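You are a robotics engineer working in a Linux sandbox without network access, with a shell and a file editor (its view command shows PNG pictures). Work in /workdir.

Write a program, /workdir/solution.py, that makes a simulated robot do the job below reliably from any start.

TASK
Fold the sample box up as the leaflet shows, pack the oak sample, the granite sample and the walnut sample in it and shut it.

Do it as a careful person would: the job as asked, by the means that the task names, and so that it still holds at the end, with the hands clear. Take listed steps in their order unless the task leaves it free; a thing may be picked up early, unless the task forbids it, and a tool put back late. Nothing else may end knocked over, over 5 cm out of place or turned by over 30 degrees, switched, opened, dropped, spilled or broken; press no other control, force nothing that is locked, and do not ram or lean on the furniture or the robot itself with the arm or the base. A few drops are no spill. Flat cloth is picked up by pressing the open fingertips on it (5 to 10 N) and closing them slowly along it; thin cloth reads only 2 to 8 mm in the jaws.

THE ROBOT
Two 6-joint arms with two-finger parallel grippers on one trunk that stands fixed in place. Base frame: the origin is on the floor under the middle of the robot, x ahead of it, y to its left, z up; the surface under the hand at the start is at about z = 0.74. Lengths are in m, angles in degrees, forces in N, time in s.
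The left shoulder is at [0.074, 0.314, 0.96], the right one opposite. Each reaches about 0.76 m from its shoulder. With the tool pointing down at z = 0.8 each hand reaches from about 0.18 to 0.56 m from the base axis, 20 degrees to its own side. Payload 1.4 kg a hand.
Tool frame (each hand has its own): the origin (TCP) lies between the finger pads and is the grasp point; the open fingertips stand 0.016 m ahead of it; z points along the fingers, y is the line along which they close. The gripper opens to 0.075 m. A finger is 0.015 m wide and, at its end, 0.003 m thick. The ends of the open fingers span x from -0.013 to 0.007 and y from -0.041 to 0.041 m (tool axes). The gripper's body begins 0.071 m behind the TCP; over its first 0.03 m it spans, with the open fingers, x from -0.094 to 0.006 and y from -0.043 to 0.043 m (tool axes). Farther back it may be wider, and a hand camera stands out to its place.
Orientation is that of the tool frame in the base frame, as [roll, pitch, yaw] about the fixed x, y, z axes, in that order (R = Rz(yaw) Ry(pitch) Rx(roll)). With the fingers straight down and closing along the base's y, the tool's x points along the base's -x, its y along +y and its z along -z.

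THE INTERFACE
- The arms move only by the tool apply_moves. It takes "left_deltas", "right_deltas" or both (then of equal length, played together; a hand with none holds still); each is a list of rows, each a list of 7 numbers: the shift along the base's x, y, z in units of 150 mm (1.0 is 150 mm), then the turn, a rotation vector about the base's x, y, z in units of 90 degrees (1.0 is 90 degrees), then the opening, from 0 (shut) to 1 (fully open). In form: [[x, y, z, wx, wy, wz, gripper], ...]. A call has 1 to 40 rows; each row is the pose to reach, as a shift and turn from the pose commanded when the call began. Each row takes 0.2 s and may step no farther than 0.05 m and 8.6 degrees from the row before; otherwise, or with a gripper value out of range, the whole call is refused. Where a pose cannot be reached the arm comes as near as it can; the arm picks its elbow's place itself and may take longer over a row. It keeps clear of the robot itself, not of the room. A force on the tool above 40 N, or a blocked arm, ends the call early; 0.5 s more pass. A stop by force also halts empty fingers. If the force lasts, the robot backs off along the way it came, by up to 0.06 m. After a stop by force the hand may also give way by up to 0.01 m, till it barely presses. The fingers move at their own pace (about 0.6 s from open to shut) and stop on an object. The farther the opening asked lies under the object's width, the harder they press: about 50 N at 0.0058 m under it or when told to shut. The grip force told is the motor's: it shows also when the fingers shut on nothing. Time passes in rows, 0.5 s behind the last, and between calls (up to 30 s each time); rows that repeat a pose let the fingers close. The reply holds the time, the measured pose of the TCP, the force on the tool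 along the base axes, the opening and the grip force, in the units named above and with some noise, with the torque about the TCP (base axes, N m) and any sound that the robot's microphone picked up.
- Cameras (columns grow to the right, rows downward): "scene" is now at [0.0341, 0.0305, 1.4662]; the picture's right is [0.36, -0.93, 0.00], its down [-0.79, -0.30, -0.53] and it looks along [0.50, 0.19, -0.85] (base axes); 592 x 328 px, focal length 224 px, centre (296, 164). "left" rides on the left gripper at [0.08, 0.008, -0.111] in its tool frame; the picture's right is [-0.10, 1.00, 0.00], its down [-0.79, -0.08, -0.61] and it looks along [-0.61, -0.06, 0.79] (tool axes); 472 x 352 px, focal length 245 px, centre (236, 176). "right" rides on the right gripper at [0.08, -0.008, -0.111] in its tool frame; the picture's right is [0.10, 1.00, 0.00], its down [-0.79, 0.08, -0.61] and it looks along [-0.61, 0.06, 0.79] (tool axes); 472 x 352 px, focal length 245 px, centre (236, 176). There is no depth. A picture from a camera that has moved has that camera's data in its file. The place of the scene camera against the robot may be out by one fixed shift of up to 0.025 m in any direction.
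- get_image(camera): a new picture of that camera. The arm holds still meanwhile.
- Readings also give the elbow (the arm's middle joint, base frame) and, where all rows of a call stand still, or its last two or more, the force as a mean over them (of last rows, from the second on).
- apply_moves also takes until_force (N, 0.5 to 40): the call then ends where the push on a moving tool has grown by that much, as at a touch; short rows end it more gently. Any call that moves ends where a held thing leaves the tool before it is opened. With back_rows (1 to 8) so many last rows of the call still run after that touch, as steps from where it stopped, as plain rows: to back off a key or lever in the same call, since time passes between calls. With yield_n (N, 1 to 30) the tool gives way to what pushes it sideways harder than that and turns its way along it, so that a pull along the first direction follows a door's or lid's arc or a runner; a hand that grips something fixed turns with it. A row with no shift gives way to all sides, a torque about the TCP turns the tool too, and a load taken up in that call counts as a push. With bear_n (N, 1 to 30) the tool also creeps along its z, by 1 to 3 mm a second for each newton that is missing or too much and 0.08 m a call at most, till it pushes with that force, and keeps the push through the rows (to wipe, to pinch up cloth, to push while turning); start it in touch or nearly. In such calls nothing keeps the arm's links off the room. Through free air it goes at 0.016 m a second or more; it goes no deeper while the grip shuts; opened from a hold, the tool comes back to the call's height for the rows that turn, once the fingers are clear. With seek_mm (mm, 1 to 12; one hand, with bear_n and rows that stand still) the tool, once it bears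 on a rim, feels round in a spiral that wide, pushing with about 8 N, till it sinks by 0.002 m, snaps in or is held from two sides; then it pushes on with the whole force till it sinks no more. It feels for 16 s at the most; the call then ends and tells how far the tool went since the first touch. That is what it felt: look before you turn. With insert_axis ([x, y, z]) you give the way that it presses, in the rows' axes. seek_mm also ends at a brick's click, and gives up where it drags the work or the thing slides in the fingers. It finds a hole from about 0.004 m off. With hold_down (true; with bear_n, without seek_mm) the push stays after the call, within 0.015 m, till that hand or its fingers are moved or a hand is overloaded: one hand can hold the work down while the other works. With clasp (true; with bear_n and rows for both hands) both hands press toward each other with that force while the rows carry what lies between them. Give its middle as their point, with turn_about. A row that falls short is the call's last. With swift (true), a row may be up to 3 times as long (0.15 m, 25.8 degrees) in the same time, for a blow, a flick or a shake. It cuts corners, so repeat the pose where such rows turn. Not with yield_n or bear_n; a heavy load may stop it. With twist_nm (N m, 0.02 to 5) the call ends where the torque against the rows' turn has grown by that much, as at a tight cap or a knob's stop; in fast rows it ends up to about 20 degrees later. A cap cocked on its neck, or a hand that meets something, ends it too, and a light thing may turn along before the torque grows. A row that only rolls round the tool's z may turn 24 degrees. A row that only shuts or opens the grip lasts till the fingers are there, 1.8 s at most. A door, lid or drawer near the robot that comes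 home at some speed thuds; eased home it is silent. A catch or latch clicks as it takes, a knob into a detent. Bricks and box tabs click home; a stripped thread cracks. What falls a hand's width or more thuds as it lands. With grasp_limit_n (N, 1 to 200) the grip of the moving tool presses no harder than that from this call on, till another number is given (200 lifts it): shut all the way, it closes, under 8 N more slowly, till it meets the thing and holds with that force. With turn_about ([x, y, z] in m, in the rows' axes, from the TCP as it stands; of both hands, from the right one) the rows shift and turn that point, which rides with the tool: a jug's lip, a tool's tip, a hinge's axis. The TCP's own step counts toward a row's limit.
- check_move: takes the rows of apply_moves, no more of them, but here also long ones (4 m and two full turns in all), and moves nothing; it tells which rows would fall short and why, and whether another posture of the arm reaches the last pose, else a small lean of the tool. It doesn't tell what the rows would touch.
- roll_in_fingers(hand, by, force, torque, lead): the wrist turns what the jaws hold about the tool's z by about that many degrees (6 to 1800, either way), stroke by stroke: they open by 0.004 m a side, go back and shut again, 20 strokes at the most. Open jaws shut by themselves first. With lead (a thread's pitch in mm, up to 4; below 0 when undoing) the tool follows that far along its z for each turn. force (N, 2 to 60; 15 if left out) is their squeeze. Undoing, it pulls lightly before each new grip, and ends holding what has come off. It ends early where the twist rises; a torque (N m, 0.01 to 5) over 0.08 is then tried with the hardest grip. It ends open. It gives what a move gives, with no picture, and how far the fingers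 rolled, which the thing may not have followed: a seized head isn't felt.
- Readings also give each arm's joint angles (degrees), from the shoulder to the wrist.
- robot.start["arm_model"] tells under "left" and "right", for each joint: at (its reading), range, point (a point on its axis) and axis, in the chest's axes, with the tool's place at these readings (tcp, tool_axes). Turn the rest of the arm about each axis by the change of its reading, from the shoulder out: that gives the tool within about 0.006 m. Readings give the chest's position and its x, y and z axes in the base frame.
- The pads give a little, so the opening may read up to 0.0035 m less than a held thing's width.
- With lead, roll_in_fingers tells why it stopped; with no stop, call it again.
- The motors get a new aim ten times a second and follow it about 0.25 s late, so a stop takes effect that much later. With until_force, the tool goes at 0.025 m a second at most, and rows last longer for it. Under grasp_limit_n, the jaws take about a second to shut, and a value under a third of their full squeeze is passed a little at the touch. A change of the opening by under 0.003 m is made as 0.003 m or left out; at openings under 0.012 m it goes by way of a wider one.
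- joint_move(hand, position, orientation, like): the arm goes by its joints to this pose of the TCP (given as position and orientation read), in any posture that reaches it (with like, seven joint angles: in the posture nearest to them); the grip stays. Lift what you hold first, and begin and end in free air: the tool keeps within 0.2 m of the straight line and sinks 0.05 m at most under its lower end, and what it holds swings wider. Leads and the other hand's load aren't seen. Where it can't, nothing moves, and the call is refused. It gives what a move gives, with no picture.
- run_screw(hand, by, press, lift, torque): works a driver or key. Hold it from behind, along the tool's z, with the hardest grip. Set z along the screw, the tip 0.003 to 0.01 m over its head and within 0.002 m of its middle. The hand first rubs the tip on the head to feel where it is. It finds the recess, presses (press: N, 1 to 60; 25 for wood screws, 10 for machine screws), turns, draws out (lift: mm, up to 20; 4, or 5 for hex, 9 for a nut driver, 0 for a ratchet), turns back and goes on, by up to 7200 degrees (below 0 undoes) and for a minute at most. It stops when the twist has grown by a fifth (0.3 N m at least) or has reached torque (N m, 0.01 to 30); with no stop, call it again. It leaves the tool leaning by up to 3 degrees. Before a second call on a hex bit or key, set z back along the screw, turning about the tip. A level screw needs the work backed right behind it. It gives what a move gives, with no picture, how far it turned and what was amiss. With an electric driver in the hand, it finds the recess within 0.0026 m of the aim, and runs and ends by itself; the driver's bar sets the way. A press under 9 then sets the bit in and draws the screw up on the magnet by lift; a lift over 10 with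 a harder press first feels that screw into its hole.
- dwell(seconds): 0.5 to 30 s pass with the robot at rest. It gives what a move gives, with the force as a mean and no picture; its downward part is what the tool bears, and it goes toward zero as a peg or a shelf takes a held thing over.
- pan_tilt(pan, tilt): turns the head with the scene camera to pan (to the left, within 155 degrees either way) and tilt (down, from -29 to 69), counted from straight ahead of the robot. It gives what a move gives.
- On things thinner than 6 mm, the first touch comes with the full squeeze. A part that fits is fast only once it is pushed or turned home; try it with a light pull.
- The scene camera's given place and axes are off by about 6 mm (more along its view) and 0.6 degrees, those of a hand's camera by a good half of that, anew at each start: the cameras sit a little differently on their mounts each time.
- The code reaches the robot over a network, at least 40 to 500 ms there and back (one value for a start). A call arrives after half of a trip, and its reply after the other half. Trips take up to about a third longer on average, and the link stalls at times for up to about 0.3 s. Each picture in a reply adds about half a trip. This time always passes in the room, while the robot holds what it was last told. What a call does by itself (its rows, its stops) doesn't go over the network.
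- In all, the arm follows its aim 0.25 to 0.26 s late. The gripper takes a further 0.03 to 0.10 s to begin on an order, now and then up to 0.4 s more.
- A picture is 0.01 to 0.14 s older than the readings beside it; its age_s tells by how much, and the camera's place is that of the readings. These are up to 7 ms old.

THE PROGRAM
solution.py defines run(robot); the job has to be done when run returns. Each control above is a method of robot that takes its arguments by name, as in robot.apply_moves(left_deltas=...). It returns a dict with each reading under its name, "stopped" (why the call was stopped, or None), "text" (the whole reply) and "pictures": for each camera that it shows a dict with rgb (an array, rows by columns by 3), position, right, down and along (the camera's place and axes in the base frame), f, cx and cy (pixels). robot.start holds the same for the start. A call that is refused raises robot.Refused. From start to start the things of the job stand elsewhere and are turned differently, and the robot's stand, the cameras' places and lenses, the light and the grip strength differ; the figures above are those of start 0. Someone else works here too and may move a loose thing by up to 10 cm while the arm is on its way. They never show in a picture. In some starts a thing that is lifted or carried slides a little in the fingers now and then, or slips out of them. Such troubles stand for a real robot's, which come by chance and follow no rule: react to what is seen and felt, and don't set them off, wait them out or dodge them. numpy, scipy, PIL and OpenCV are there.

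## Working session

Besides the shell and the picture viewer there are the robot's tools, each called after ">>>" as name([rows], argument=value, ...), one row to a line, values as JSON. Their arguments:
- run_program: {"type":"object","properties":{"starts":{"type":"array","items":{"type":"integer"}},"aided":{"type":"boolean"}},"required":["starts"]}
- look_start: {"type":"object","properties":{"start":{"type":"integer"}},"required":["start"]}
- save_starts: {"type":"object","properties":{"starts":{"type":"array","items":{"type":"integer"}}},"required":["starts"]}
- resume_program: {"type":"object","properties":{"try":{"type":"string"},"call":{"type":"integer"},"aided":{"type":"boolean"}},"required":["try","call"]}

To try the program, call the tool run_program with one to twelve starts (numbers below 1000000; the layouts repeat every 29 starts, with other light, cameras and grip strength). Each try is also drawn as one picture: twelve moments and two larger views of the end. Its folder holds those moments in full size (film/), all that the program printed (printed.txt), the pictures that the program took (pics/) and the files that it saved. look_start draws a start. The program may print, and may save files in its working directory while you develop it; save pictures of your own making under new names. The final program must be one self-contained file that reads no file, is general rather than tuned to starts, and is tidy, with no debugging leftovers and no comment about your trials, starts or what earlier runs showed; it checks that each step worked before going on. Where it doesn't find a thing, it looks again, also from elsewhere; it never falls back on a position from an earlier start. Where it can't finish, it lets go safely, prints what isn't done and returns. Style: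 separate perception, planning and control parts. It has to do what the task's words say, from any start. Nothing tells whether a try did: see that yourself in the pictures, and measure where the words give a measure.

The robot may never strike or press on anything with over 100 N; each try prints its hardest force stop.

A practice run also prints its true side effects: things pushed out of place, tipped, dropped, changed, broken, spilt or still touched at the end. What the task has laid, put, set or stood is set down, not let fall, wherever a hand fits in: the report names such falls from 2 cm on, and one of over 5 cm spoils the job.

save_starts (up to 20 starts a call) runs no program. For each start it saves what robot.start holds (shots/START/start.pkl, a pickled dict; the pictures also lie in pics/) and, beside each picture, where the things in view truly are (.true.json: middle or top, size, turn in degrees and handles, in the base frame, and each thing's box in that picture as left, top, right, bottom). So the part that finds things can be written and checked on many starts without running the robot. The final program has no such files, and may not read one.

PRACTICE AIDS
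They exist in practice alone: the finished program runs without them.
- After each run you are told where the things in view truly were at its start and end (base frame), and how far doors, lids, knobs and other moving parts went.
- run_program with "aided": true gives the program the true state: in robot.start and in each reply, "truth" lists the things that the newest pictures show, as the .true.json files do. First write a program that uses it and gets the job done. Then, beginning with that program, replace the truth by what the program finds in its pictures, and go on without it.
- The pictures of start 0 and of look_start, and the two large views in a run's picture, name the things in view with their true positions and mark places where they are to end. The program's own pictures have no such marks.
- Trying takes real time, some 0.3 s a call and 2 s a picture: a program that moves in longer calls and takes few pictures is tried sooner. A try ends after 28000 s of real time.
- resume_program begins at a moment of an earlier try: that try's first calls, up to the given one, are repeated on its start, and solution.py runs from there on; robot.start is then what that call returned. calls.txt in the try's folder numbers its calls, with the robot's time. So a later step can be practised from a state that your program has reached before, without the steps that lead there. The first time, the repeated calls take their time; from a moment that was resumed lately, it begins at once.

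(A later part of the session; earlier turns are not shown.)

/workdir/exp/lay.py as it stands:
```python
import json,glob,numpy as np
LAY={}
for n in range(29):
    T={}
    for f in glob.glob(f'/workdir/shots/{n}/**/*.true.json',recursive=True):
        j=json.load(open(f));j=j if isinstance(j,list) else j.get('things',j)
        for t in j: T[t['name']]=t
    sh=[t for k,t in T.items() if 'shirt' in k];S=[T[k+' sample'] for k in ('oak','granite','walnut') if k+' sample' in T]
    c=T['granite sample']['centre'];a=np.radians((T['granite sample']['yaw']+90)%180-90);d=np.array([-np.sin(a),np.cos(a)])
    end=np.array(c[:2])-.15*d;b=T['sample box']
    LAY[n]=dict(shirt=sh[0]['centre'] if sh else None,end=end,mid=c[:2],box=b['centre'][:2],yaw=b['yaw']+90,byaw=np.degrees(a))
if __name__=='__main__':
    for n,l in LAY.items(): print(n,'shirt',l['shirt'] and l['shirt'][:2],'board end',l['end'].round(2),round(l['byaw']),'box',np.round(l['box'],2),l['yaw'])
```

```bash
cd /workdir; cat src/geo.py src/ctl.py src/box.py
```

```text
import numpy as np, cv2, pickle, copy
from scipy.ndimage import map_coordinates
from scipy.optimize import least_squares
from collections import namedtuple
from scipy.spatial.transform import Rotation
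np.set_printoptions(precision=3,suppress=True,linewidth=170)
X,Y,Z=np.eye(3)
TABLE=0.74
def unit(v):
    v=np.asarray(v,float); return v/np.linalg.norm(v)
def spin(vec):
    return cv2.Rodrigues(np.asarray(vec,float))[0]
def unspin(R):
    return Rotation.from_matrix(R[:3,:3]).as_rotvec()
def pose(p=(0,0,0),R=np.eye(3)):
    T=np.eye(4); T[:3,:3]=R; T[:3,3]=p; return T
def shift(x=0,y=0,z=0):
    return pose(np.array([x,y,z],float)/1000)
def turn(axis,deg,about=(0,0,0)):
    R=spin(unit(axis)*np.radians(deg)); c=np.asarray(about,float)/1000
    return pose(c-R@c,R)
def inverse(T):
    return pose(-T[:3,:3].T@T[:3,3],T[:3,:3].T)
def apply(T,P):
    return np.asarray(P)@T[:3,:3].T+T[:3,3]
def blend(A,B,s):
    return pose(A[:3,3]+s*(B[:3,3]-A[:3,3]),spin(s*unspin(B[:3,:3]@A[:3,:3].T))@A[:3,:3])
def angle_between(A,B):
    return np.degrees(np.linalg.norm(unspin(A[:3,:3]@B[:3,:3].T)))
def nudge(x):
    return pose(np.asarray(x[:3])/1000,spin(np.radians(x[3:])))
def offset(T):
    return np.r_[T[:3,3]*1000,np.degrees(unspin(T))]
DOWN=pose(R=np.diag([-1.,1,-1]))
JOINTS=[0,1,3,4,5,6]
class Chain:
    def __init__(s,model,chest):
        s.at=np.radians(model['at'])[JOINTS]; s.range=np.radians(model['range'])[JOINTS]
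        s.point=apply(chest,np.array(model['point'])[JOINTS]); s.axis=np.array([chest[:3,:3]@unit(a) for a in np.array(model['axis'])[JOINTS]])
        s.tool=chest@pose(model['tcp'],Rotation.from_matrix(np.array(model['tool_axes']).T).as_matrix())
    def corrected(s,x):
        c=copy.copy(s);B=pose(s.point[0])@nudge(x[6:12])@pose(-s.point[0])
        c.at=s.at-np.radians(x[:6]);c.point=apply(B,s.point);c.axis=s.axis@B[:3,:3].T;c.tool=B@s.tool
        return c
    def forward(s,q):
        R=np.eye(3);t=np.zeros(3);pts=np.empty((6,3));axs=np.empty((6,3))
        for i in range(6):
            pts[i]=R@s.point[i]+t;axs[i]=R@s.axis[i]
            Ri=spin(s.axis[i]*(q[i]-s.at[i]))
            t=t+R@(s.point[i]-Ri@s.point[i]);R=R@Ri
        T=pose(t,R)@s.tool
        return T,np.r_[np.cross(axs,T[:3,3]-pts).T,axs.T],pts
    def solve(s,T,q,margin=0.0,rounds=40):
        q=np.array(q,float);w=np.array([1,1,1,.2,.2,.2])
        for _ in range(rounds):
            T1,J,_=s.forward(q)
            e=w*np.r_[T[:3,3]-T1[:3,3],unspin(T[:3,:3]@T1[:3,:3].T)]
            if np.linalg.norm(e)<1e-4: break
            J=w[:,None]*J
            d=np.linalg.solve(J.T@J+1e-4*np.eye(6),J.T@e)
            q=np.clip(q+d*min(1,0.35/max(np.abs(d).max(),1e-9)),s.range[:,0]+margin,s.range[:,1]-margin)
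        return q,np.linalg.norm(e)
    def search(s,T,q=None,margin=0.0):
        az=np.arctan2(*(T[:3,3]-0.2*T[:3,2]-s.point[0])[1::-1])
        best=(None,9)
        seeds=[] if q is None else [q]
        seeds+=[np.r_[az,np.radians(r)] for r in ([20,80,70,90,0],[50,60,10,90,0],[20,100,40,50,-60],[20,100,40,130,60])]
        for q0 in seeds:
            r=s.solve(T,q0,margin)
            if r[1]<best[1]: best=r
            if best[1]<1e-3: break
        return best
STIFF=np.array([80,80,80,11,11,10.])
LAG=np.radians([.3,.7,.5,.4,.55,.45])
class Trouble(Exception): pass
Aim=namedtuple('Aim','T g F M',defaults=(None,np.zeros(3),np.zeros(3)))
DATA=[]
def tip(T,gap=0.0):
    """tool pose whose fingertip (inner face, gap mm from the middle) is at T"""
    return T@shift(0,-gap,-16)
class Arm:
    def __init__(s,name,start):
        s.name=name
        chest=pose(start['chest position'],Rotation.from_matrix(np.array(start['chest axes']).T).as_matrix())
        s.chain=s.nominal=Chain(start['arm_model'][name],chest); s.fix=np.zeros(18)
        s.read(start); s.sent=s.T.copy(); s.aim=Aim(s.T.copy(),1.0); s.qa=s.q.copy(); s.bias=np.zeros(6); s.way=np.zeros(6); s.lag=LAG.copy(); s.lost=False
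    def correct(s,x):
        s.fix=x;s.chain=s.nominal.corrected(x);s.aim=s.aim._replace(T=s.chain.forward(s.qa)[0]);s.T=s.chain.forward(s.q)[0]
    def read(s,r):
        n=s.name
        s.told=pose(r[n+'_position'],Rotation.from_euler('xyz',r[n+'_orientation'],degrees=True).as_matrix())
        s.f=np.array(r.get(n+'_mean force',r[n+'_ft_force'])); s.t=np.array(r[n+'_wrist_torque'])
        s.w=r[n+'_gripper_width']; s.gf=r[n+'_grip_force']
        s.q=s.nominal.solve(s.told,np.radians(r[n+'_joint angles'])[JOINTS])[0]; s.T=s.chain.forward(s.q)[0]
    def command(s,q,way,aim):
        J=s.chain.forward(q)[1]
        qc=q+s.bias+way*s.lag+J.T@np.r_[aim.F,aim.M]/STIFF
        return s.nominal.forward(np.clip(qc,s.chain.range[:,0]+0.005,s.chain.range[:,1]-0.005))[0]
    def extend(s,out,m,q):
        last,_,q0,way=out[-1] if out else (s.sent,None,s.qa,s.way)
        way=np.clip(way+3*(q-q0)/LAG,-1,1);C=s.command(q,way,m)
        n=int(max(1,np.ceil(np.linalg.norm(C[:3,3]-last[:3,3])/0.048),np.ceil(angle_between(C,last)/8.4)))
        out+=[(blend(last,C,k/n),m,q,way) for k in range(1,n+1)]
    def rows(s,aims,step,deg):
        out=[];a0,q=s.aim,s.qa
        for a in aims:
            if a.g is None: a=a._replace(g=a0.g)
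            n=int(max(1,np.ceil(np.linalg.norm(a.T[:3,3]-a0.T[:3,3])*1000/step-1e-6),np.ceil(angle_between(a.T,a0.T)/deg-1e-6),np.ceil(np.linalg.norm(np.subtract(a.F,a0.F))/6)))
            for k in np.arange(1,n+1)/n:
                m=Aim(blend(a0.T,a.T,k),*[np.asarray(x)+k*(np.asarray(y)-x) for x,y in zip(a0[1:],a[1:])])
                q,err=s.chain.solve(m.T,q,0.02)
                if err>0.003: raise Trouble(f'{s.name} cannot reach {m.T[:3,3]} {m.T[:3,2]} q={np.degrees(q).round()} err {err:.3f}')
                s.extend(out,m,q)
            a0=a
        return out
    def swing(s,aim):
        if aim.g is None: aim=aim._replace(g=s.aim.g)
        q1,err=s.chain.search(aim.T,s.qa,0.02)
        if err>0.003: raise Trouble(f'{s.name} cannot reach {aim.T[:3,3]} {aim.T[:3,2]} q={np.degrees(q1).round()} err {err:.3f}')
        n=int(max(1,np.abs(q1-s.qa).max()/0.1,np.linalg.norm(aim.T[:3,3]-s.aim.T[:3,3])/0.04));out=[]
        for k in np.arange(1,n+1)/n:
            q=s.qa+k*(q1-s.qa);s.extend(out,Aim(s.chain.forward(q)[0],aim.g),q)
        return out
class Rig:
    def __init__(s,robot):
        s.robot=robot; s.truth={}; s.n=0; s.heard=[]; s.note={}; s.film=[]
        start=dict(robot.start)
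        try: mem=pickle.load(open('/workdir/resume.pkl','rb')) if start['clock']>0 else None
        except Exception as e: print('no resume state',e); mem=None
        if mem: start['arm_model']=mem['model']
        s.model=start['arm_model']
        s.L=Arm('left',start); s.R=Arm('right',start); s.take(start); s.n=0; s.states={}
        if mem:
            s.n=mem['n'];s.states=mem['states'];s.truth={**mem['states'][s.n]['truth'],**s.truth}
            for a in (s.L,s.R): a.sent,aim,a.qa,a.bias,a.way,a.lag,fix=mem['states'][s.n][a.name];a.correct(fix);a.aim=Aim(*aim)
            s.note=mem['states'][s.n]['note']
    def save(s):
        s.states[s.n]={a.name:(a.sent,tuple(a.aim),a.qa,a.bias,a.way,a.lag,a.fix) for a in (s.L,s.R)}|{'truth':dict(s.truth),'note':dict(s.note)}
        pickle.dump(dict(model=s.model,states=s.states),open('states.pkl','wb'))
    def take(s,r):
        s.n+=1
        if 'left_position' in r:
            s.last=r; s.L.read(r); s.R.read(r)
        if r.get('truth'): s.truth.update({t['name']:t for t in r['truth']}); s.seen=[t['name'] for t in r['truth']]
        return r
    def image(s,cam):
        r=s.take(s.robot.get_image(camera=cam));s.save()
        p=r['pictures'][cam];a={'left':s.L,'right':s.R}.get(cam)
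        pic=Picture(p)
        if a: pic.q=a.q.copy();pic.mount=inverse(a.told)@pic.T;pic.T=a.T@pic.mount@nudge(a.fix[12:])
        else: pic.T=pic.T@s.note.get('scene',np.eye(4))
        for b in (s.L,s.R):
            for h in (hand_hulls(b.T,b.w) if b is a else arm_hulls(b.T,b.w,b.chain.forward(b.q)[2])): pic.hide(h,3 if b.fix.any() else 8)
        if not a: pic.spread=np.array([2]*3+[.2]*3) if 'scene' in s.note else np.array([15]*3+[.5]*3)
        s.film.append(dict(n=s.n,cam=cam,raw=p,T=pic.T,B=s.note.get('B'),truth=r.get('truth'),hands=[(a.T,a.w,a.chain.forward(a.q)[2]) for a in (s.L,s.R)]));pickle.dump(s.film,open('film.pkl','wb'))
        return pic
    def head(s,pan,tilt): s.take(s.robot.pan_tilt(pan=pan,tilt=tilt));s.save()
    def wait(s,t): s.take(s.robot.dwell(seconds=t));s.save()
    def play(s,rows,hold=0,**kw):
        n=max(len(r) for r in rows.values())+hold
        rows={a:r+[r[-1]]*(n-len(r)) for a,r in rows.items()}
        for i in range(0,n,40):
            args={a.name+'_deltas':[[*((C[:3,3]-a.sent[:3,3])/0.15).tolist(),*(unspin(C[:3,:3]@a.sent[:3,:3].T)/(np.pi/2)).tolist(),float(np.clip(m.g,0,1))] for C,m,_,_ in r[i:i+40]] for a,r in rows.items()}
            res=s.take(s.robot.apply_moves(**args,**kw))
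            for a,r in rows.items(): a.sent,a.aim,a.qa,a.way=r[i:i+40][-1]
            ex=[l for l in res['text'].split('\n') if not l.startswith(('left_','right_','chest','head','clock','stops so far','left joints','right joints'))]
            if ex: print('  says:',ex)
            short=[a for a in rows if a.name+' hand out of reach' in res['text']]
            for a in ((s.L,s.R) if res['stopped'] else short):
                J=a.chain.forward(a.q)[1]
                a.sent=a.told.copy() if res['stopped'] else a.nominal.forward(a.q-J.T@np.r_[a.f,a.t]/STIFF)[0]
                a.aim=Aim(a.T.copy(),a.aim.g);a.qa=a.q.copy();a.lost=True
            s.save()
            if res['stopped'] or short: break
        return res
    def move(s,paths,step=25,deg=7,hold=1,**kw):
        return s.play({a:a.rows(w,step,deg) for a,w in paths.items()},hold,**kw)
    def swing(s,aims,hold=1):
        lost=[a for a in aims if a.lost]
        for a in lost: a.lost=False
        res=s.play({a:a.swing(w) for a,w in aims.items()},hold+bool(lost))
        for a in lost:
            if not a.lost:
                W=a.nominal.forward(a.qa)[0];a.sent=pose(a.sent[:3,3]+a.told[:3,3]-W[:3,3],a.told[:3,:3]@W[:3,:3].T@a.sent[:3,:3]);s.move({a:[a.aim]})
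        return res
    def settle(s,*arms):
        for a in arms: a.bias=a.bias+a.qa-a.q
        s.move({a:[a.aim] for a in arms})
    def box(s):
        if 'B' in s.note: return s.note['B']
        b=s.truth['sample box']; yaw=b['yaw']+90
        return pose([*b['centre'][:2],TABLE])@turn(Z,yaw)
    def hinge(s,name): return s.truth['sample box '+name]['now']
    def angles(s):
        ab=lambda n:''.join(w[0] for w in n.split()[2:]).upper()
        b=s.truth.get('sample box')
        return (f"box {b['centre']} {b['yaw']+90} t{b['tilt']} " if b else '')+' '.join(f"{ab(n)}={t['now']:.0f}" for n,t in s.truth.items() if n in s.seen and 'now' in t and abs(t['now'])>1.6)
    def log(s,tag,*arms):
        B=s.box();t=''
        for a in arms:
            t+=f" | {a.name[0]} tip {np.round(apply(inverse(B)@a.T,[0,0,.016])*1000).astype(int)} err {np.round(B[:3,:3].T@(a.T-a.aim.T)[:3,3]*1000).astype(int)} {np.degrees(B[:3,:3].T@unspin(a.T@a.aim.T.T if 0 else a.T[:3,:3]@a.aim.T[:3,:3].T)).round().astype(int)} F {np.round(B[:3,:3].T@a.f).astype(int)} w{a.w*1000:.0f}"
        print(f"[{s.n}] {tag}: {s.angles()}{t}")

PARK={'left':pose([.26,.3,1.0])@DOWN,'right':pose([.27,-.46,1.0])@turn(Z,-37)@DOWN}
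Panel=namedtuple('Panel','parent about axis outline')
def panels():
    def both(half): return half+[(u,-v) for u,v in half[::-1]]
    P={'floor':Panel(None,None,None,both([(-76.5,101.5),(76.5,101.5)])),
       'front':Panel('floor',(-76.5,0,1.5),Y,both([(-125.6,101),(-76.5,101)])),
       'top':Panel('front',(-125.6,0,1.5),Y,both([(-132.4,98.5),(-125.6,98.5)])),
       'inner':Panel('top',(-132.4,0,1.5),Y,both([(-180.3,96),(-132.4,98.5)])),
       'back':Panel('floor',(76.5,0,1.5),-Y,both([(76.5,100.5),(125.4,100.5)])),
       'lid':Panel('back',(125.4,0,1.5),-Y,both([(125.4,97),(269.5,97)])),
       'tuck':Panel('lid',(269.5,0,1.5),-Y,both([(269.5,91),(310,79.5)]))}
    for s in (1,-1):
        m=lambda pts:[(u,v*s) for u,v in pts][::s]
        P['side',s]=Panel('floor',(0,101.5*s,1.5),X*s,m([(-73.2,150.5),(73.2,150.5),(73.2,101.5),(-73.2,101.5)]))
        P['front ear',s]=Panel(('side',s),(-73.2,0,1.5),Y,m([(-133,103),(-133,139.5),(-114,148.7),(-73.2,148.7),(-73.2,103)]))
        P['back ear',s]=Panel(('side',s),(73.2,0,1.5),-Y,m([(73.2,148),(111,148),(130,138.5),(130,103),(73.2,103)]))
        P['wing',s]=Panel('lid',(0,97*s,1.5),X*s,m([(131,97),(137,111),(149,123),(173,137.3),(246,137.3),(263,97)]))
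    return P
PANELS=panels()
def frame(B,angles,name):
    p=PANELS[name]
    return B if p.parent is None else frame(B,angles,p.parent)@turn(p.axis,angles.get(name,0),p.about)
TRUE={'front':'front wall','top':'wall top','inner':'inner wall','back':'back wall','lid':'lid','tuck':'lid flap',**{(k,s):f"{'left' if s>0 else 'right'} {n}" for s in (1,-1) for k,n in (('side','side'),('front ear','front ear'),('back ear','back ear'),('wing','lid wing'))}}
```

```bash
cd /workdir; cat exp/s1.py; cat exp/r.py
```

```text
def att(yaw=0,lean=0,pit=0): return turn(Z,yaw)@turn(X,lean)@turn(Y,-pit)@DOWN
def hand(B,u,v,h,yaw=0,lean=0,pit=0): return B@shift(u,v,h)@att(yaw,lean,pit)
def aim(T,gap=0,finger=0,F=(0,0,0),M=(0,0,0),grip=None):
    """fingertip at T; finger=+1/-1: that finger's inner face"""
    C=T@shift(0,-finger*gap/2,-16);F=np.array(F,float)
    return Aim(C,gap/75 if grip is None else grip,F,np.array(M,float)+np.cross(T[:3,3]-C[:3,3],F))
def up(T,h): return shift(0,0,h)@T
def rise(a,h,g=None): return Aim(up(a.aim.T,h),g)
VIEWS={'right':[(-60,0,130,0,0,0),(-30,-130,100,0,55,25),(-20,110,110,0,-50,30),(0,-60,140,85,0,0),(0,40,140,-85,0,0),(60,-30,130,30,10,30),(-60,-50,100,-40,-10,10),(20,0,150,10,25,5)],
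 'left':[(-40,130,140,-60,0,25),(-60,100,110,-90,0,30),(-100,80,120,-20,-30,15),(0,140,130,-100,20,35),(-100,60,100,0,-35,10),(40,130,110,-50,0,45),(-60,180,180,-60,0,15),(20,130,110,30,-45,0),(-60,100,100,-140,35,0)]}
def calib(g,a,B,slack):
    pics=[];B0=pose(B[:3,3])
    for w in VIEWS[a.name]:
        for k in (0,1,2,3):
            T=hand(B0,*w);T[:3,3]+=.03*k*unit((a.chain.point[0]-T[:3,3])*[1,1,0])
            try: g.swing({a:Aim(T,1)});break
            except Trouble as e: pass
        else: print('skip',w);continue
        pics.append(g.image(a.name))
    g.swing({a:Aim(PARK[a.name])})
    g.note['B']=calibrate(a,pics,B,slack);g.save();return g.note['B']
def true_angles(g): return {k:g.truth['sample box '+n]['now'] for k,n in TRUE.items() if 'sample box '+n in g.truth}
def state(g,cams=('scene',),peek=False):
    pics=[g.image(c) for c in cams];A=true_angles(g)
    if peek: return
    b=g.truth['sample box'];Bt=pose([*b['centre'][:2],TABLE])@turn(Z,b['yaw']+90)
    f=fit(pics,g.note.get('gauge',np.eye(4))@Bt,A,box=(4,4,.3,.1,.1,1),reaches=(6,4,3,2,2));g.note['B']=f.B;g.save()
    return f.B,A
def survey(g,T):
    g.swing({g.R:Aim(T,1)});return state(g,('right',))
def park(g,*arms): g.swing({a:Aim(PARK[a.name]) for a in arms})
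def drag(g,B,goal,N=7):
    R=g.R;p0=B[:3,3]+.003*Z;d=np.r_[goal-p0[:2],0];T0=pose(p0)@att(0,0,8);T1=pose(d)@T0;F=-N*Z+.45*N*unit(d)
    g.swing({R:aim(up(T0,70),0)})
    g.move({R:[aim(up(T0,8),0),aim(T0,0),aim(T0,0,F=-N*Z)]},step=15);g.log('pressed',R)
    g.move({R:[aim(T0,0,F=F),aim(T1,0,F=F)]},step=12)
    g.log('dragged',R)
    g.move({R:[aim(T1,0,F=-N*Z),aim(T1,0),aim(up(T1,80),0)]})
def leaning(arm,p,lean,flip=1):
    az=np.degrees(np.arctan2(*(p-arm.chain.point[0])[1::-1]))
    return pose(p)@turn(Z,az)@turn(Y,-lean)@turn(Z,90*flip)@DOWN
def hold(g,arm,T,force=15):
    g.swing({arm:aim(up(T,80),0)})
    g.move({arm:[aim(up(T,8),0),aim(T,0),aim(T,0,F=(0,0,-force))]},step=15)
def let_go(g,arm,h=90):
    g.move({arm:[Aim(arm.aim.T),rise(arm,h)]});park(g,arm)
def crease_left(g,B,top=86):
    L,R=g.L,g.R;v=B[:3,1]
    hold(g,L,leaning(L,apply(B,[0,.118,.004]),35),9);g.log('hold',L)
    T=lambda y,h=0: hand(B,0,y,h,0,5,0)
    g.swing({R:aim(T(-170,50),75,-1)})
    g.move({R:[aim(T(-163,8),75,-1),aim(T(-163),75,-1,F=-3*Z),aim(T(-151),75,-1,F=-3*Z+1.5*v),aim(T(-151),75,-1,F=5.5*v-3*Z)]},step=12,hold=2);g.log('push',R)
    def P(a,push,depth,lean,pit,lift=2):
        H=B@turn(X,-a,(0,101.5,1.5))
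        return aim(pose(apply(H,[0,-.151,0]),B[:3,:3])@att(0,lean,pit)@shift(0,0,depth),75,-1,F=push*H[:3,1]+np.interp(a,[5,25],[.5,1])*lift*H[:3,2])
    f=np.interp
    W=lambda a,push:P(a,push,0,f(a,[40,80],[5,-6]),f(a,[40,80],[0,24]))
    g.move({R:[W(a,f(a,[20,45],[5.5,4.5])) for a in range(4,81,4)]},step=45,hold=1);state(g,peek=1);g.log('up',R,L)
    g.move({R:[W(a,f(a,[15,45],[1.5,4.5])) for a in range(76,3,-6)]+[aim(T(-175,25),75,-1)]},step=45);state(g,peek=1);g.log('down',R,L)
    b=g.truth['sample box'];t=np.degrees(np.arcsin((b['centre'][2]-.7415)/.1015));print('t',t)
    V=lambda a,push=0,lift=2:P(a,push,22,35,f(a,[15,54],[0,15]),lift)
    t=max(t,5)
    g.move({R:[Aim(shift(*(-30*v))@V(t,0,0).T),V(t,0,0),V(t,1,1)]+[V(a,f(a,[t,35],[2,0])) for a in np.linspace(t,54,10)[1:]]},step=25,hold=2);state(g,peek=1);g.log('hooked',R,L)
    def G(a,gap=0,k=1):
        H=B@turn(X,-a,(0,101.5,1.5))
        return aim(pose(apply(H,[0,-.127,0]),B[:3,:3])@att(0,88-a,f(a,[15,54,80],[0,15,25])),gap,-1,F=1.7*k*H[:3,2]+f(a,[54,70],[0,2])*H[:3,1])
    g.move({R:[G(54,75)]+[G(54,x) for x in (60,45,30,15,0)]},hold=3);state(g,peek=1);g.log('pinch',R,L)
    g.move({R:[G(a) for a in range(58,top+1,4)]},hold=2);state(g,peek=1);g.log('top',R,L)
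    g.move({R:[G(a,0,(a-45)/(top-45)) for a in range(top,44,-4)]},hold=2)
    let_go(g,L);state(g,peek=1);g.log('held',R)
def carry(g,C):
    R=g.R
    G=lambda h,a=35:aim(up(side_grip(C,-1,a,25),h))
    g.move({R:[G(70)]},step=15,deg=4);state(g,peek=1);g.log('over',R)
    g.move({R:[G(0)]},step=15);g.note['B']=C;state(g);g.log('down',R);print(offset(inverse(C)@g.box()).round(1))
def side_grip(B,s,a,r,pit=28,hand_angle=None):
    T=frame(B,{('side',s):a},('side',s))@shift(0,s*(101.5+r),1.5)
    return pose(T[:3,3],B[:3,:3])@att(0,-s*(90-(a if hand_angle is None else hand_angle)),pit)
def turn_side(g,B,s,a0,top,r):
    R=g.R;ax=B[:3,0]*s
    def P(a,k=1,**kw): return aim(side_grip(B,s,a,r),**{**dict(gap=0,F=(0,0,-6*k),M=ax*k*min(.35,.1+(a-a0)/100)),**kw})
    g.move({R:[P(a) for a in np.linspace(a0,top,20)]},hold=3);state(g,peek=1);g.log('turned',R)
    rest=.65*(top-25)+5
    g.move({R:[P(a,k) for a,k in zip(np.linspace(top,rest,8),np.linspace(1,0,8))]+[P(rest,0,gap=25)]},hold=2)
    g.move({R:[rise(R,80)]});state(g);g.log('free',R)
def begin(g):
    L,R=g.L,g.R
    g.head(-25,55);park(g,L,R)
    p=g.image('scene');Bt=g.box();B=calib(g,R,Bt,10)
    g.note['gauge']=pose(B[:3,3]-Bt[:3,3])
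    f=fit([p],B,{},box=[1e-3]*6,reaches=(15,10,6,4,3,2,2));g.note['scene']=inverse(p.T)@f.cameras[0];print('scene',offset(g.note['scene']).round(1),f.share)
    return B
def run1(robot):
    g=Rig(robot);L,R=g.L,g.R
    B=begin(g)
    drag(g,B,np.array([.41,-.31]),10);park(g,R)
    B,A=state(g);B1,A=survey(g,hand(B,-40,0,170));print('scene vs hand',offset(inverse(B)@B1).round(1));B=B1;park(g,R)
    g.log('there');B=calib(g,L,B,.7)
    crease_left(g,B)
def fork_side(g,B,s,a,r=25):
    R=g.R;G=side_grip(B,s,a,r,hand_angle=max(a,35))
    g.swing({R:aim(up(G@shift(0,0,-45),30),26)})
    g.move({R:[aim(G@shift(0,0,-45),26),aim(G,26)]},hold=1);g.log('fork',R)
    g.move({R:[aim(G,0)]},hold=4);g.log('pinch',R)
def grip(point,z,x): return pose(np.array(point)/1000,np.c_[x,np.cross(z,x),z])
def place(x,y,yaw): return pose([x,y,TABLE])@turn(Z,yaw)
def yaw_of(B): return np.degrees(np.arctan2(B[1,0],B[0,0]))
def take(g,arm,G,gap=26,back=50,then=None):
    g.swing({arm:aim(up(G@shift(0,0,-back),30),gap)})
    g.move({arm:[aim(G@shift(0,0,-back),gap),aim(G,gap)]},hold=1)
    g.move({arm:[aim(G if then is None else then,gap),aim(G if then is None else then,0)]},hold=4)
def leave(g,arm,G,gap=26,back=60):
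    g.move({arm:[aim(G,gap)]},hold=3);g.move({arm:[aim(G@shift(0,0,-back),gap)]})
def slide(g,B,A,goals,s=-1):
    R=g.R;G=frame(np.eye(4),A,('side',s))@grip((30,s*125,1.5),-s*Y,-X)
    take(g,R,B@G);g.log('took',R)
    g.move({R:[aim(up(C@G,1)) for C in goals]},step=15,deg=4,hold=2);g.log('slid',R)
    leave(g,R,goals[-1]@G)
def tilted(arm,T,deg):
    d=unit((arm.chain.point[0]-T[:3,3])*[1,1,0])
    return pose(T[:3,3],turn(np.cross(Z,d),deg)[:3,:3]@T[:3,:3])
def feasible(arm,aims):
    q=arm.chain.search(aims[0].T,arm.qa,.05)[0]
    for a in aims:
        q,e=arm.chain.solve(a.T,q,.05)
        if e>.002: return False
    return True
def fold_ear(g,B,A,k,top,r=42,h=27):
    R=g.R;end=1 if k[0]=='back ear' else -1;s=k[1]
    S=frame(B,A,('side',s));G=S@grip((end*73.2,s*(100+h),1.5),-s*Y,-end*X)   # x: along the wall into the tray
    finger=1 if G[:3,1]@S[:3,2]>0 else -1
    def P(e,tilt,clear=7,k=1):
        c,n=np.cos(np.radians(e)),np.sin(np.radians(e))
        along=-r*c-1.5*n;inward=r*n-1.5*c-np.interp(e,[60,95],[6,0])
        gap=max(inward+1.5+clear,4)
        f=k*.14*max(e-A[k0]+10,0)/130/(r/1000)*(n*G[:3,0]+c*S[:3,2]*np.interp(clear,[0,3],[c>0,1]))
        return aim(tilted(R,G@shift(along-7,finger*inward,0),tilt),gap,finger,F=f)
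    k0=k
    for tilt in (0,4,8,12,16,20):
        first=P(A[k]-14,tilt,k=0)
        way=[P(e,tilt,np.interp(e,[110,140],[7,0])) for e in np.linspace(A[k],top,22)]
        if feasible(R,[Aim(up(first.T,45))]+way): break
    else: raise Trouble('no reach for ear')
    g.swing({R:Aim(up(first.T,45),first.g)});g.settle(R)
    g.move({R:[first]});g.log(f'ear {tilt}',R)
    g.move({R:way},hold=4);state(g,peek=1);g.log('over',R)
    back=[P(e,tilt,8,0) for e in np.linspace(top-10,80,6)]
    g.move({R:back+[Aim(up(back[-1].T,45))]});R.bias=np.zeros(6)
def roll_aim(B,phi,pair,lean,gap,r=36,k=1,push=0,down=0):
    """tip of the inner finger on the inner wall's outer face"""
    F=frame(np.eye(4),{'front':phi,'top':pair/2,'inner':pair/2},'inner');p=apply(F,[-(132.4+r)/1000,0,0])
    n=F[:3,2];t=-F[:3,0];w=-frame(np.eye(4),{'front':phi},'front')[:3,0]
    return p,n,t,w
def roll_front(g,B,peek=()):
    R=g.R;u=B[:3,0]
    def H(p,lean): return B@pose(p)@turn(Z,-90)@att(0,lean,np.interp(lean,[0,20],[8,22]))
    def W(phi,pair,lean,gap,N,T,r=36,thick=3,extra=(0,0,0),depth=0):
        p,n,t,w=roll_aim(B,phi,pair,lean,gap,r)
        return aim(H(p,lean)@shift(0,-thick,depth),gap,1,F=B[:3,:3]@(N*n+T*t+np.array(extra)))
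    def E(phi,pair,lean,N,T,out=0):
        p,n,t,w=roll_aim(B,phi,pair,lean,60,48+out)
        return aim(H(p,lean)@shift(0,-5.5,12),60,1,F=B[:3,:3]@(N*n+T*t))
    e=E(0,0,20,0,0,15)
    g.swing({R:Aim(up(e.T,40),e.g)})
    g.move({R:[e,E(0,0,20,0,0),E(0,0,20,0,-5.5)]},step=15,hold=2);g.log('edge',R)
    g.move({R:[E(p,p*.8,20,.0026*p*1.0/.06,-np.interp(p,[0,25,45],[5.5,5,2])) for p in range(3,46,3)]},step=30,hold=1);state(g,peek=1);g.log('lifted',R)
    for part in ([(52,45,20,60,2.8,.5),(62,55,20,60,3.4,2),(75,72,20,60,4.4,3),(87,90,18,58,5.3,3.6)],[(90,110,14,52,6.4,3),(90,130,8,40,7.5,3)],[(90,150,4,27,8.5,0),(90,165,0,17,9,0)]):
        A=[]
        for phi,pair,lean,gap,N,T in part:
            a=W(phi,pair,lean,gap,N,T,thick=np.interp(phi+pair,[100,180,230],[3,1.5,0]))
            if pair>100: a=a._replace(F=np.array([*(u*np.interp(pair,[90,130],[3.6,1]))[:2],-np.interp(pair,[90,130,165],[5.3,7,5])]))
            A.append(a)
        g.move({R:A},step=8,hold=1);state(g,peek=1);g.log('roll',R)
    G=H(np.array([-.0731,0,.014]),0)
    g.move({R:[aim(G,0,F=-6*Z)]},hold=5);state(g,peek=1);g.log('squeezed',R)
    leave(g,R,G,gap=40)
def press_side(g,B,s,a0,top,force):
    R=g.R;inward=-s*B[:3,1]
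    def P(a,k=1,off=0):
        S=frame(B,{('side',s):a},('side',s))
        if a<133: p=apply(S,[0,s*.1505,0])-(.007+off/1000)*inward-.0075*Z
        else: p=apply(S,[0,s*.140,0])
        slant=np.interp(a,[125,150],[20,8]);M=np.interp(a,[a0,145,top],[0,.45,force*.038]) if top>146 else .0065*(a-a0)
        F=k*max(M,0)/((.049 if a<133 else .0385)*np.sin(np.radians(max(a-90+slant,12))))
        return aim(pose(p-.005*inward,B[:3,:3])@att(-90*s,0,0),30,F=F*(np.sin(np.radians(slant))*inward-np.cos(np.radians(slant))*Z))
    first=P(a0,0,6)
    g.swing({R:Aim(up(first.T,40),first.g)})
    g.move({R:[first]+[P(a) for a in np.linspace(a0,top,18)]},hold=3);state(g,peek=1);g.log('pressed',R)
    g.move({R:[P(a,k) for a,k in zip(np.linspace(top,90,9),[1,.7,.7,.7,.7,.6,.5,.3,0])]+[P(85,0,6),Aim(up(P(85,0,6).T,40))]})
def run(robot):
    g=Rig(robot);L,R=g.L,g.R
    B,A=state(g)
    for s,top,F in ((-1,155,14),(-1,162,18),(1,160,16),(1,168,22)):
        press_side(g,B,s,A['side',s],top,F);park(g,R);B,A=state(g);g.log('rest')
```

```bash
cd /workdir; cat src/see0.py; cat exp/k0.py; cat exp/k1.py; ls start0 start0/pics runs | head -80; python3 exp/lay.py
```

```text
class Picture:
    def __init__(s,p):
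        s.rgb=p['rgb'];s.f=p['f'];s.c=np.array([p['cx'],p['cy']])-.5
        s.T=pose(p['position'],Rotation.from_matrix(np.c_[p['right'],p['down'],p['along']]).as_matrix())
        a=cv2.GaussianBlur(s.rgb.astype('f4'),(0,0),0.7)+3
        s.chroma=np.log(a[...,0]/a[...,2]);s.light=np.log(a.mean(2));s.free=np.ones(s.light.shape,'u1')
        s.spread=np.array([1.2]*3+[.2]*3)
    def pixels(s,Q): return Q[...,:2]/np.maximum(Q[...,2:],.01)*s.f+s.c
    def rays(s,x): return np.concatenate([(x-s.c)/s.f,np.ones(x.shape[:-1]+(1,))],-1)
    def hide(s,points,grow=3):
        Q=apply(inverse(s.T),points)
        if Q[:,2].max()>.02:
            hull=cv2.convexHull(s.pixels(Q).clip(-9e3,9e3).astype('i4'))
            cv2.fillConvexPoly(s.free,hull,0);cv2.polylines(s.free,[hull],True,0,2*grow)
def sample(img,x): return map_coordinates(img,[x[...,1],x[...,0]],order=1,mode='nearest')
def hand_hulls(T,width):
    h=width*500
    parts=[[(x,s*(h+y),z) for z,xs,t in rows for x in xs for y in (0,t)] for s in (1,-1) for rows in ([(16,(7,-5),3),(0,(7,-20),6)],[(0,(7,-20),6),(-52,(7,-66),22),(-72,(7,-84),22)])]
    parts.append([(x,y,z) for x in (-94,12) for y in (-62,62) for z in (-69,-100)])
    return [apply(T,np.array(p)/1000) for p in parts]
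def cube(p,r): return p+r*(np.indices((2,2,2)).reshape(3,-1).T*2-1)
def arm_hulls(T,width,joints):
    ends=[*joints[1:5],apply(T,[-.044,0,-.1]),apply(T,[.07,0,-.13])]
    return hand_hulls(T,width)+[np.r_[cube(a,.04),cube(b,.04)] for a,b in zip(ends,ends[1:])]
def rim_points(name,step=5):
    poly=np.array(PANELS[name].outline,float);rows=[]
    hinges=[p for k,p in PANELS.items() if p.parent is not None and name in (k,p.parent)]
    for a,b in zip(poly,np.roll(poly,-1,0)):
        n=int(np.linalg.norm(b-a)//step);d=unit(b-a)
        if any(np.abs(np.cross(np.c_[[a,b],[1.5,1.5]]-h.about,h.axis)).max()<.2 for h in hinges): continue
        rows+=[np.r_[a+(b-a)*(k+.5)/n,0,d,0] for k in range(n)]
    return np.reshape(rows,(-1,6))
NAMES=list(PANELS);HINGES=NAMES[1:]
def lineage(k): return [] if PANELS[k].parent is None else [k]+lineage(PANELS[k].parent)
RIM=np.concatenate([np.c_[r,np.full(len(r),i)] for i,k in enumerate(NAMES) for r in [rim_points(k)]])
MOVED=np.array([[h in lineage(k) for h in HINGES] for k in NAMES])
def all_frames(B,angles):
    F={'floor':B}
    for k in HINGES: p=PANELS[k];F[k]=F[p.parent]@turn(p.axis,angles.get(k,0),p.about)
    return np.array([F[k] for k in NAMES])
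def depth(F,rays):
    """distance along each ray (as a multiple of it) to each panel, inf where it misses"""
    out=np.full((len(F),len(rays)),np.inf)
    for i,T in enumerate(F):
        o=-T[:3,3]@T[:3,:3]*1000;d=rays@T[:3,:3]*1000
        t=(1.5-o[2])/np.where(np.abs(d[:,2])<1e-9,1e-9,d[:,2]);q=o[:2]+t[:,None]*d[:,:2]
        a=np.array(PANELS[NAMES[i]].outline,float);e=np.roll(a,-1,0)-a
        inside=((q[:,None,0]-a[:,0])*e[:,1]-(q[:,None,1]-a[:,1])*e[:,0]>=0).all(1)&(t>0)
        out[i,inside]=t[inside]
    return out
Edges=namedtuple('Edges','x n Q panel bare')
def visible_edges(p,F,rim=RIM):
    i=rim[:,6].astype(int);R=F[i,:3,:3]
    Q=np.einsum('nij,nj->ni',R,rim[:,:3]/1000)+F[i,:3,3];D=np.einsum('nij,nj->ni',R,rim[:,3:6]);up=R[:,:,2]
    out=np.cross(up,D);side=np.cross(Q,D);side*=np.sign((side*out).sum(1))[:,None]
    Q=Q+up*np.where((side*up).sum(1)>0,.003,.0007)[:,None]
    n=side[:,:2]/np.linalg.norm(side[:,:2],axis=1)[:,None];x=p.pixels(Q);H,W=p.free.shape
    ok=(Q[:,2]>.03)&(x[:,0]>4)&(x[:,0]<W-5)&(x[:,1]>4)&(x[:,1]<H-5)
    x,n,Q,i=x[ok],n[ok],Q[ok],i[ok];k=np.arange(len(i))
    t=depth(F,Q);t[i,k]=np.inf;beyond=depth(F,p.rays(x+4*n))
    ok=(t.min(0)>.985)&(sample(p.free,x)>0)&(np.abs(beyond-Q[:,2]).min(0)>.008)
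    return Edges(x[ok],n[ok],Q[ok],i[ok],np.isinf(beyond.min(0))[ok])
def contrast(p,e,s):
    G=e.x[:,None]+s[None,:,None]*e.n[:,None];h=1.3*e.n[:,None]
    dc=sample(p.chroma,G-h)-sample(p.chroma,G+h);dl=np.abs(sample(p.light,G-h)-sample(p.light,G+h))
    return np.where(e.bare[:,None],dc,dl)*(sample(p.free,G)>0)
def measure(p,e,reach):
    s=np.arange(-reach-.5,reach+.6,.5);g=contrast(p,e,s)
    k=np.clip((np.minimum(g,.5)*(1-.4*(s/reach)**2)).argmax(1),1,len(s)-2);i=np.arange(len(k));a,b,c=g[i,k-1],g[i,k],g[i,k+1]
    d=s[k]+.5*np.clip(.5*(a-c)/np.minimum(a-2*b+c,-1e-6),-1.5,1.5)
    return d,(b>np.where(e.bare,.12,.08))&(a>0)&(c>0)
Fit=namedtuple('Fit','B angles sure cameras doubt share')
def fit(pics,B,angles,loose={},box=(10,10,.3,.1,.1,3),reaches=(12,8,5,3,2,2)):
    nh=len(HINGES);spread=np.r_[box,[loose.get(k,1e-3) for k in HINGES],np.ravel([p.spread for p in pics])]
    x=np.zeros(len(spread));a0=np.array([angles.get(k,0.) for k in HINGES])
    def unpack(x): return B@nudge(x[:6]),dict(zip(HINGES,a0+x[6:6+nh])),[p.T@nudge(c) for p,c in zip(pics,x[6+nh:].reshape(-1,6))]
    for reach in reaches:
        B1,A,cams=unpack(x);W=all_frames(B1,A);Js=[];ds=[];ws=[];tried=[]
        for j,(p,T) in enumerate(zip(pics,cams)):
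            F=inverse(T)@W;e=visible_edges(p,F);d,ok=measure(p,e,reach);Q=e.Q
            g=np.c_[e.n,-(e.n*Q[:,:2]).sum(1)/Q[:,2]]*p.f/Q[:,2:]
            J=np.zeros((len(Q),len(x)));R=F[0,:3,:3]
            J[:,:6]=np.c_[g@R/1000,np.radians(np.cross(Q-F[0,:3,3],g)@R)]
            for h,k in enumerate(HINGES):
                P=PANELS[k];J[:,6+h]=np.radians(np.cross(Q-apply(F[h+1],np.array(P.about)/1000),g)@(F[h+1,:3,:3]@P.axis))*MOVED[e.panel,h]
            J[:,6+nh+6*j:12+nh+6*j]=-np.c_[g/1000,np.radians(np.cross(Q,g))]
            Js.append(J[ok]);ds.append(d[ok]);ws.append(np.where(e.bare,1,.4)[ok]);tried.append(len(ok))
        J,d,w0=map(np.concatenate,(Js,ds,ws));dx=np.zeros(len(x));w=w0
        for _ in range(6):
            r=d-J@dx;w=w0/(1+(r/max(.5,reach/5))**2)/max(.7,reach/2)**2
            H=J.T@(w[:,None]*J)+np.diag(spread**-2.);dx=np.linalg.solve(H,J.T@(w*d)-x/spread**2)
        x=x+dx
    B1,A,cams=unpack(x);C=np.linalg.inv(H)
    return Fit(B1,A,dict(zip(HINGES,np.sqrt(np.diag(C))[6:])),cams,C,((np.abs(r)<1).sum(),sum(tried)))
TIPS=np.array([[5.4,39.2,16],[5.4,-39.2,16]])/1000
def find_tips(pics):
    p=pics[0];a=np.exp(np.percentile([q.light for q in pics],70,axis=0)).astype('f4');out=[];r=20;z=6
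    for x in p.pixels(apply(inverse(p.mount),TIPS)):
        im=cv2.warpAffine(a,np.array([[1/z,0,x[0]-r],[0,1/z,x[1]-r]]),(2*r*z,2*r*z),flags=cv2.WARP_INVERSE_MAP|cv2.INTER_CUBIC)
        m=(im<(np.median(im[:6*z])+np.percentile(im[-5*z:],15))/2).astype('u1');lab=cv2.connectedComponents(m)[1]
        yy,xx=np.nonzero(lab==np.bincount(lab[-1][lab[-1]>0]).argmax())
        out.append(np.array([xx[yy<=yy.min()+2*z].mean(),yy.min()])/z+x-r)
    return np.array(out)
SPREAD=np.r_[[.7,.7,1,2.5,2.5,2.5],[5]*3,[.4]*3,[3.5]*3,[.4]*3]
def calibrate(arm,pics,B,slack):
    seen=[]
    for p in pics:
        p.spread=np.array([20]*3+[4]*3);f=fit([p],B,{},box=[1e-3]*6,reaches=(30,20,12,8,5,3,2,2))
        if f.share[0]>60: seen.append((p,inverse(B)@f.cameras[0],np.linalg.cholesky(np.linalg.inv(f.doubt[-6:,-6:]+np.diag([.7]*3+[.15]*3)**2)).T))
    tips=find_tips(pics);p0=pics[0]
    place=lambda x:B@nudge([x[18],x[19],0,0,0,x[20]])
    def res(x):
        c=arm.nominal.corrected(x);K=nudge(x[12:18])
        r=[W@offset(inverse(c.forward(p.q)[0]@p.mount@K)@place(x)@M) for p,M,W in seen]
        return np.r_[np.ravel(r),(p0.pixels(apply(inverse(p0.mount@K),TIPS))-tips).ravel()/.4,x/np.r_[SPREAD,slack,slack,slack/5]]
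    o=least_squares(res,np.r_[arm.fix,0,0,0],loss='soft_l1',f_scale=2)
    print(arm.name,len(seen),'views',o.x.round(1),'rms',np.sqrt((o.fun[:-25].reshape(-1,6)**2).mean(0)).round(1))
    arm.correct(o.x[:18]);return place(o.x)
exec(open('/workdir/solution.py').read())
_st=pickle.load(open('/workdir/shots/2/start.pkl','rb'))
R=Arm('right',_st);L=Arm('left',_st)
def reach(arm,a):
    q,e=arm.chain.search(a.T if hasattr(a,'g') else a,None,0.05);return e<.002,np.degrees(q).round()
exec(open('/workdir/exp/k0.py').read())
class G:
    def __init__(s): s.R=R;s.L=L
    def swing(s,d,**k):
        for a,w in d.items(): r=a.swing(w);_,a.aim,a.qa,a.way=r[-1]
    def move(s,d,step=25,deg=7,**k):
        for a,w in d.items(): r=a.rows(w,step,deg);_,a.aim,a.qa,a.way=r[-1]
    def settle(s,*a): pass
    def log(s,t,*a): print(t,[(x.aim.T[:3,3].round(3),np.degrees(x.qa).round(),round(x.aim.g*75)) for x in a])
state=lambda *a,**k:None
g=G();B=place(.348,-.422,90);A={('side',1):78,('side',-1):84,('front ear',1):-10,('front ear',-1):-14}
for s in (1,-1): fold_ear(g,B,A,('front ear',s),165)
roll_front(g,B)
runs:
003_start11
004_start11
005_start11
006_start11
007_start4
008_start4
009_start4
010_start4
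011_start4
012_start4
013_start4
014_start4
015_start4
016_start4
017_start15
018_start15
019_start15
020_start15
021_start15
022_start15
023_start2
024_start4
025_start4
026_start15
026_start26
026_start27
026_start4
027_start2
028_start2
029_start2
030_start2
031_start2
032_start2
033_start2
034_start2
034_start4
035_start2
036_start2
037_start2
038_start2
039_start2
040_start2
041_start2
042_start2
043_start2

start0:
pics

start0/pics:
000_left.json
000_left.png
000_right.json
000_right.png
000_scene.json
000_scene.png
0 shirt [0.387, 0.223] board end [0.57 0.13] -5 box [ 0.41 -0.08] -7.0
1 shirt [0.437, 0.073] board end [ 0.68 -0.12] 0 box [ 0.47 -0.3 ] -12.0
2 shirt [0.437, 0.073] board end [ 0.67 -0.12] 2 box [ 0.45 -0.3 ] -36.0
3 shirt [0.337, 0.173] board end [ 0.54 -0.03] -2 box [ 0.44 -0.26] -20.0
4 shirt [0.387, 0.173] board end [ 0.59 -0.02] 2 box [ 0.46 -0.2 ] 10.0
5 shirt None board end [ 0.53 -0.17] -1 box [ 0.34 -0.36] 10.0
6 shirt [0.387, 0.173] board end [0.57 0.02] 0 box [ 0.4  -0.19] -25.0
7 shirt None board end [ 0.66 -0.11] 1 box [ 0.42 -0.23] -24.0
8 shirt [0.337, 0.173] board end [0.55 0.02] 3 box [ 0.41 -0.18] -18.0
9 shirt None board end [ 0.63 -0.03] 18 box [ 0.32 -0.21] -7.0
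10 shirt [0.337, 0.223] board end [0.56 0.03] -7 box [ 0.4  -0.21] -25.0
11 shirt [0.337, 0.073] board end [ 0.53 -0.11] -2 box [ 0.44 -0.33] 9.0
12 shirt [0.337, 0.173] board end [ 0.55 -0.03] -2 box [ 0.45 -0.27] -19.0
13 shirt [0.337, 0.073] board end [ 0.58 -0.13] 6 box [ 0.4  -0.34] 9.0
14 shirt None board end [ 0.54 -0.12] -10 box [ 0.37 -0.26] -22.0
15 shirt [0.337, 0.123] board end [ 0.59 -0.07] 8 box [ 0.41 -0.22] -8.0
16 shirt [0.387, 0.073] board end [ 0.57 -0.08] 0 box [ 0.46 -0.27] -19.0
17 shirt [0.437, 0.223] board end [0.62 0.03] -2 box [ 0.45 -0.13] -30.0
18 shirt [0.387, 0.173] board end [0.6  0.01] 6 box [ 0.49 -0.2 ] -35.0
19 shirt None board end [ 0.55 -0.12] -3 box [ 0.31 -0.26] -17.0
20 shirt None board end [ 0.57 -0.04] -1 box [ 0.42 -0.23] -19.0
21 shirt [0.337, 0.073] board end [ 0.53 -0.06] 1 box [ 0.44 -0.37] -23.0
22 shirt [0.337, 0.223] board end [0.54 0.03] -12 box [ 0.4 -0.2] -37.0
23 shirt None board end [ 0.54 -0.07] -1 box [ 0.45 -0.28] 1.0
24 shirt None board end [ 0.58 -0.03] 1 box [ 0.38 -0.15] -29.0
25 shirt None board end [ 0.56 -0.07] -2 box [ 0.43 -0.27] 6.0
26 shirt [0.337, 0.123] board end [ 0.62 -0.07] 10 box [ 0.4  -0.27] -2.0
27 shirt [0.337, 0.173] board end [ 0.59 -0.03] 0 box [ 0.41 -0.26] -11.0
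28 shirt None board end [ 0.53 -0.01] 1 box [ 0.45 -0.28] 2.0
```

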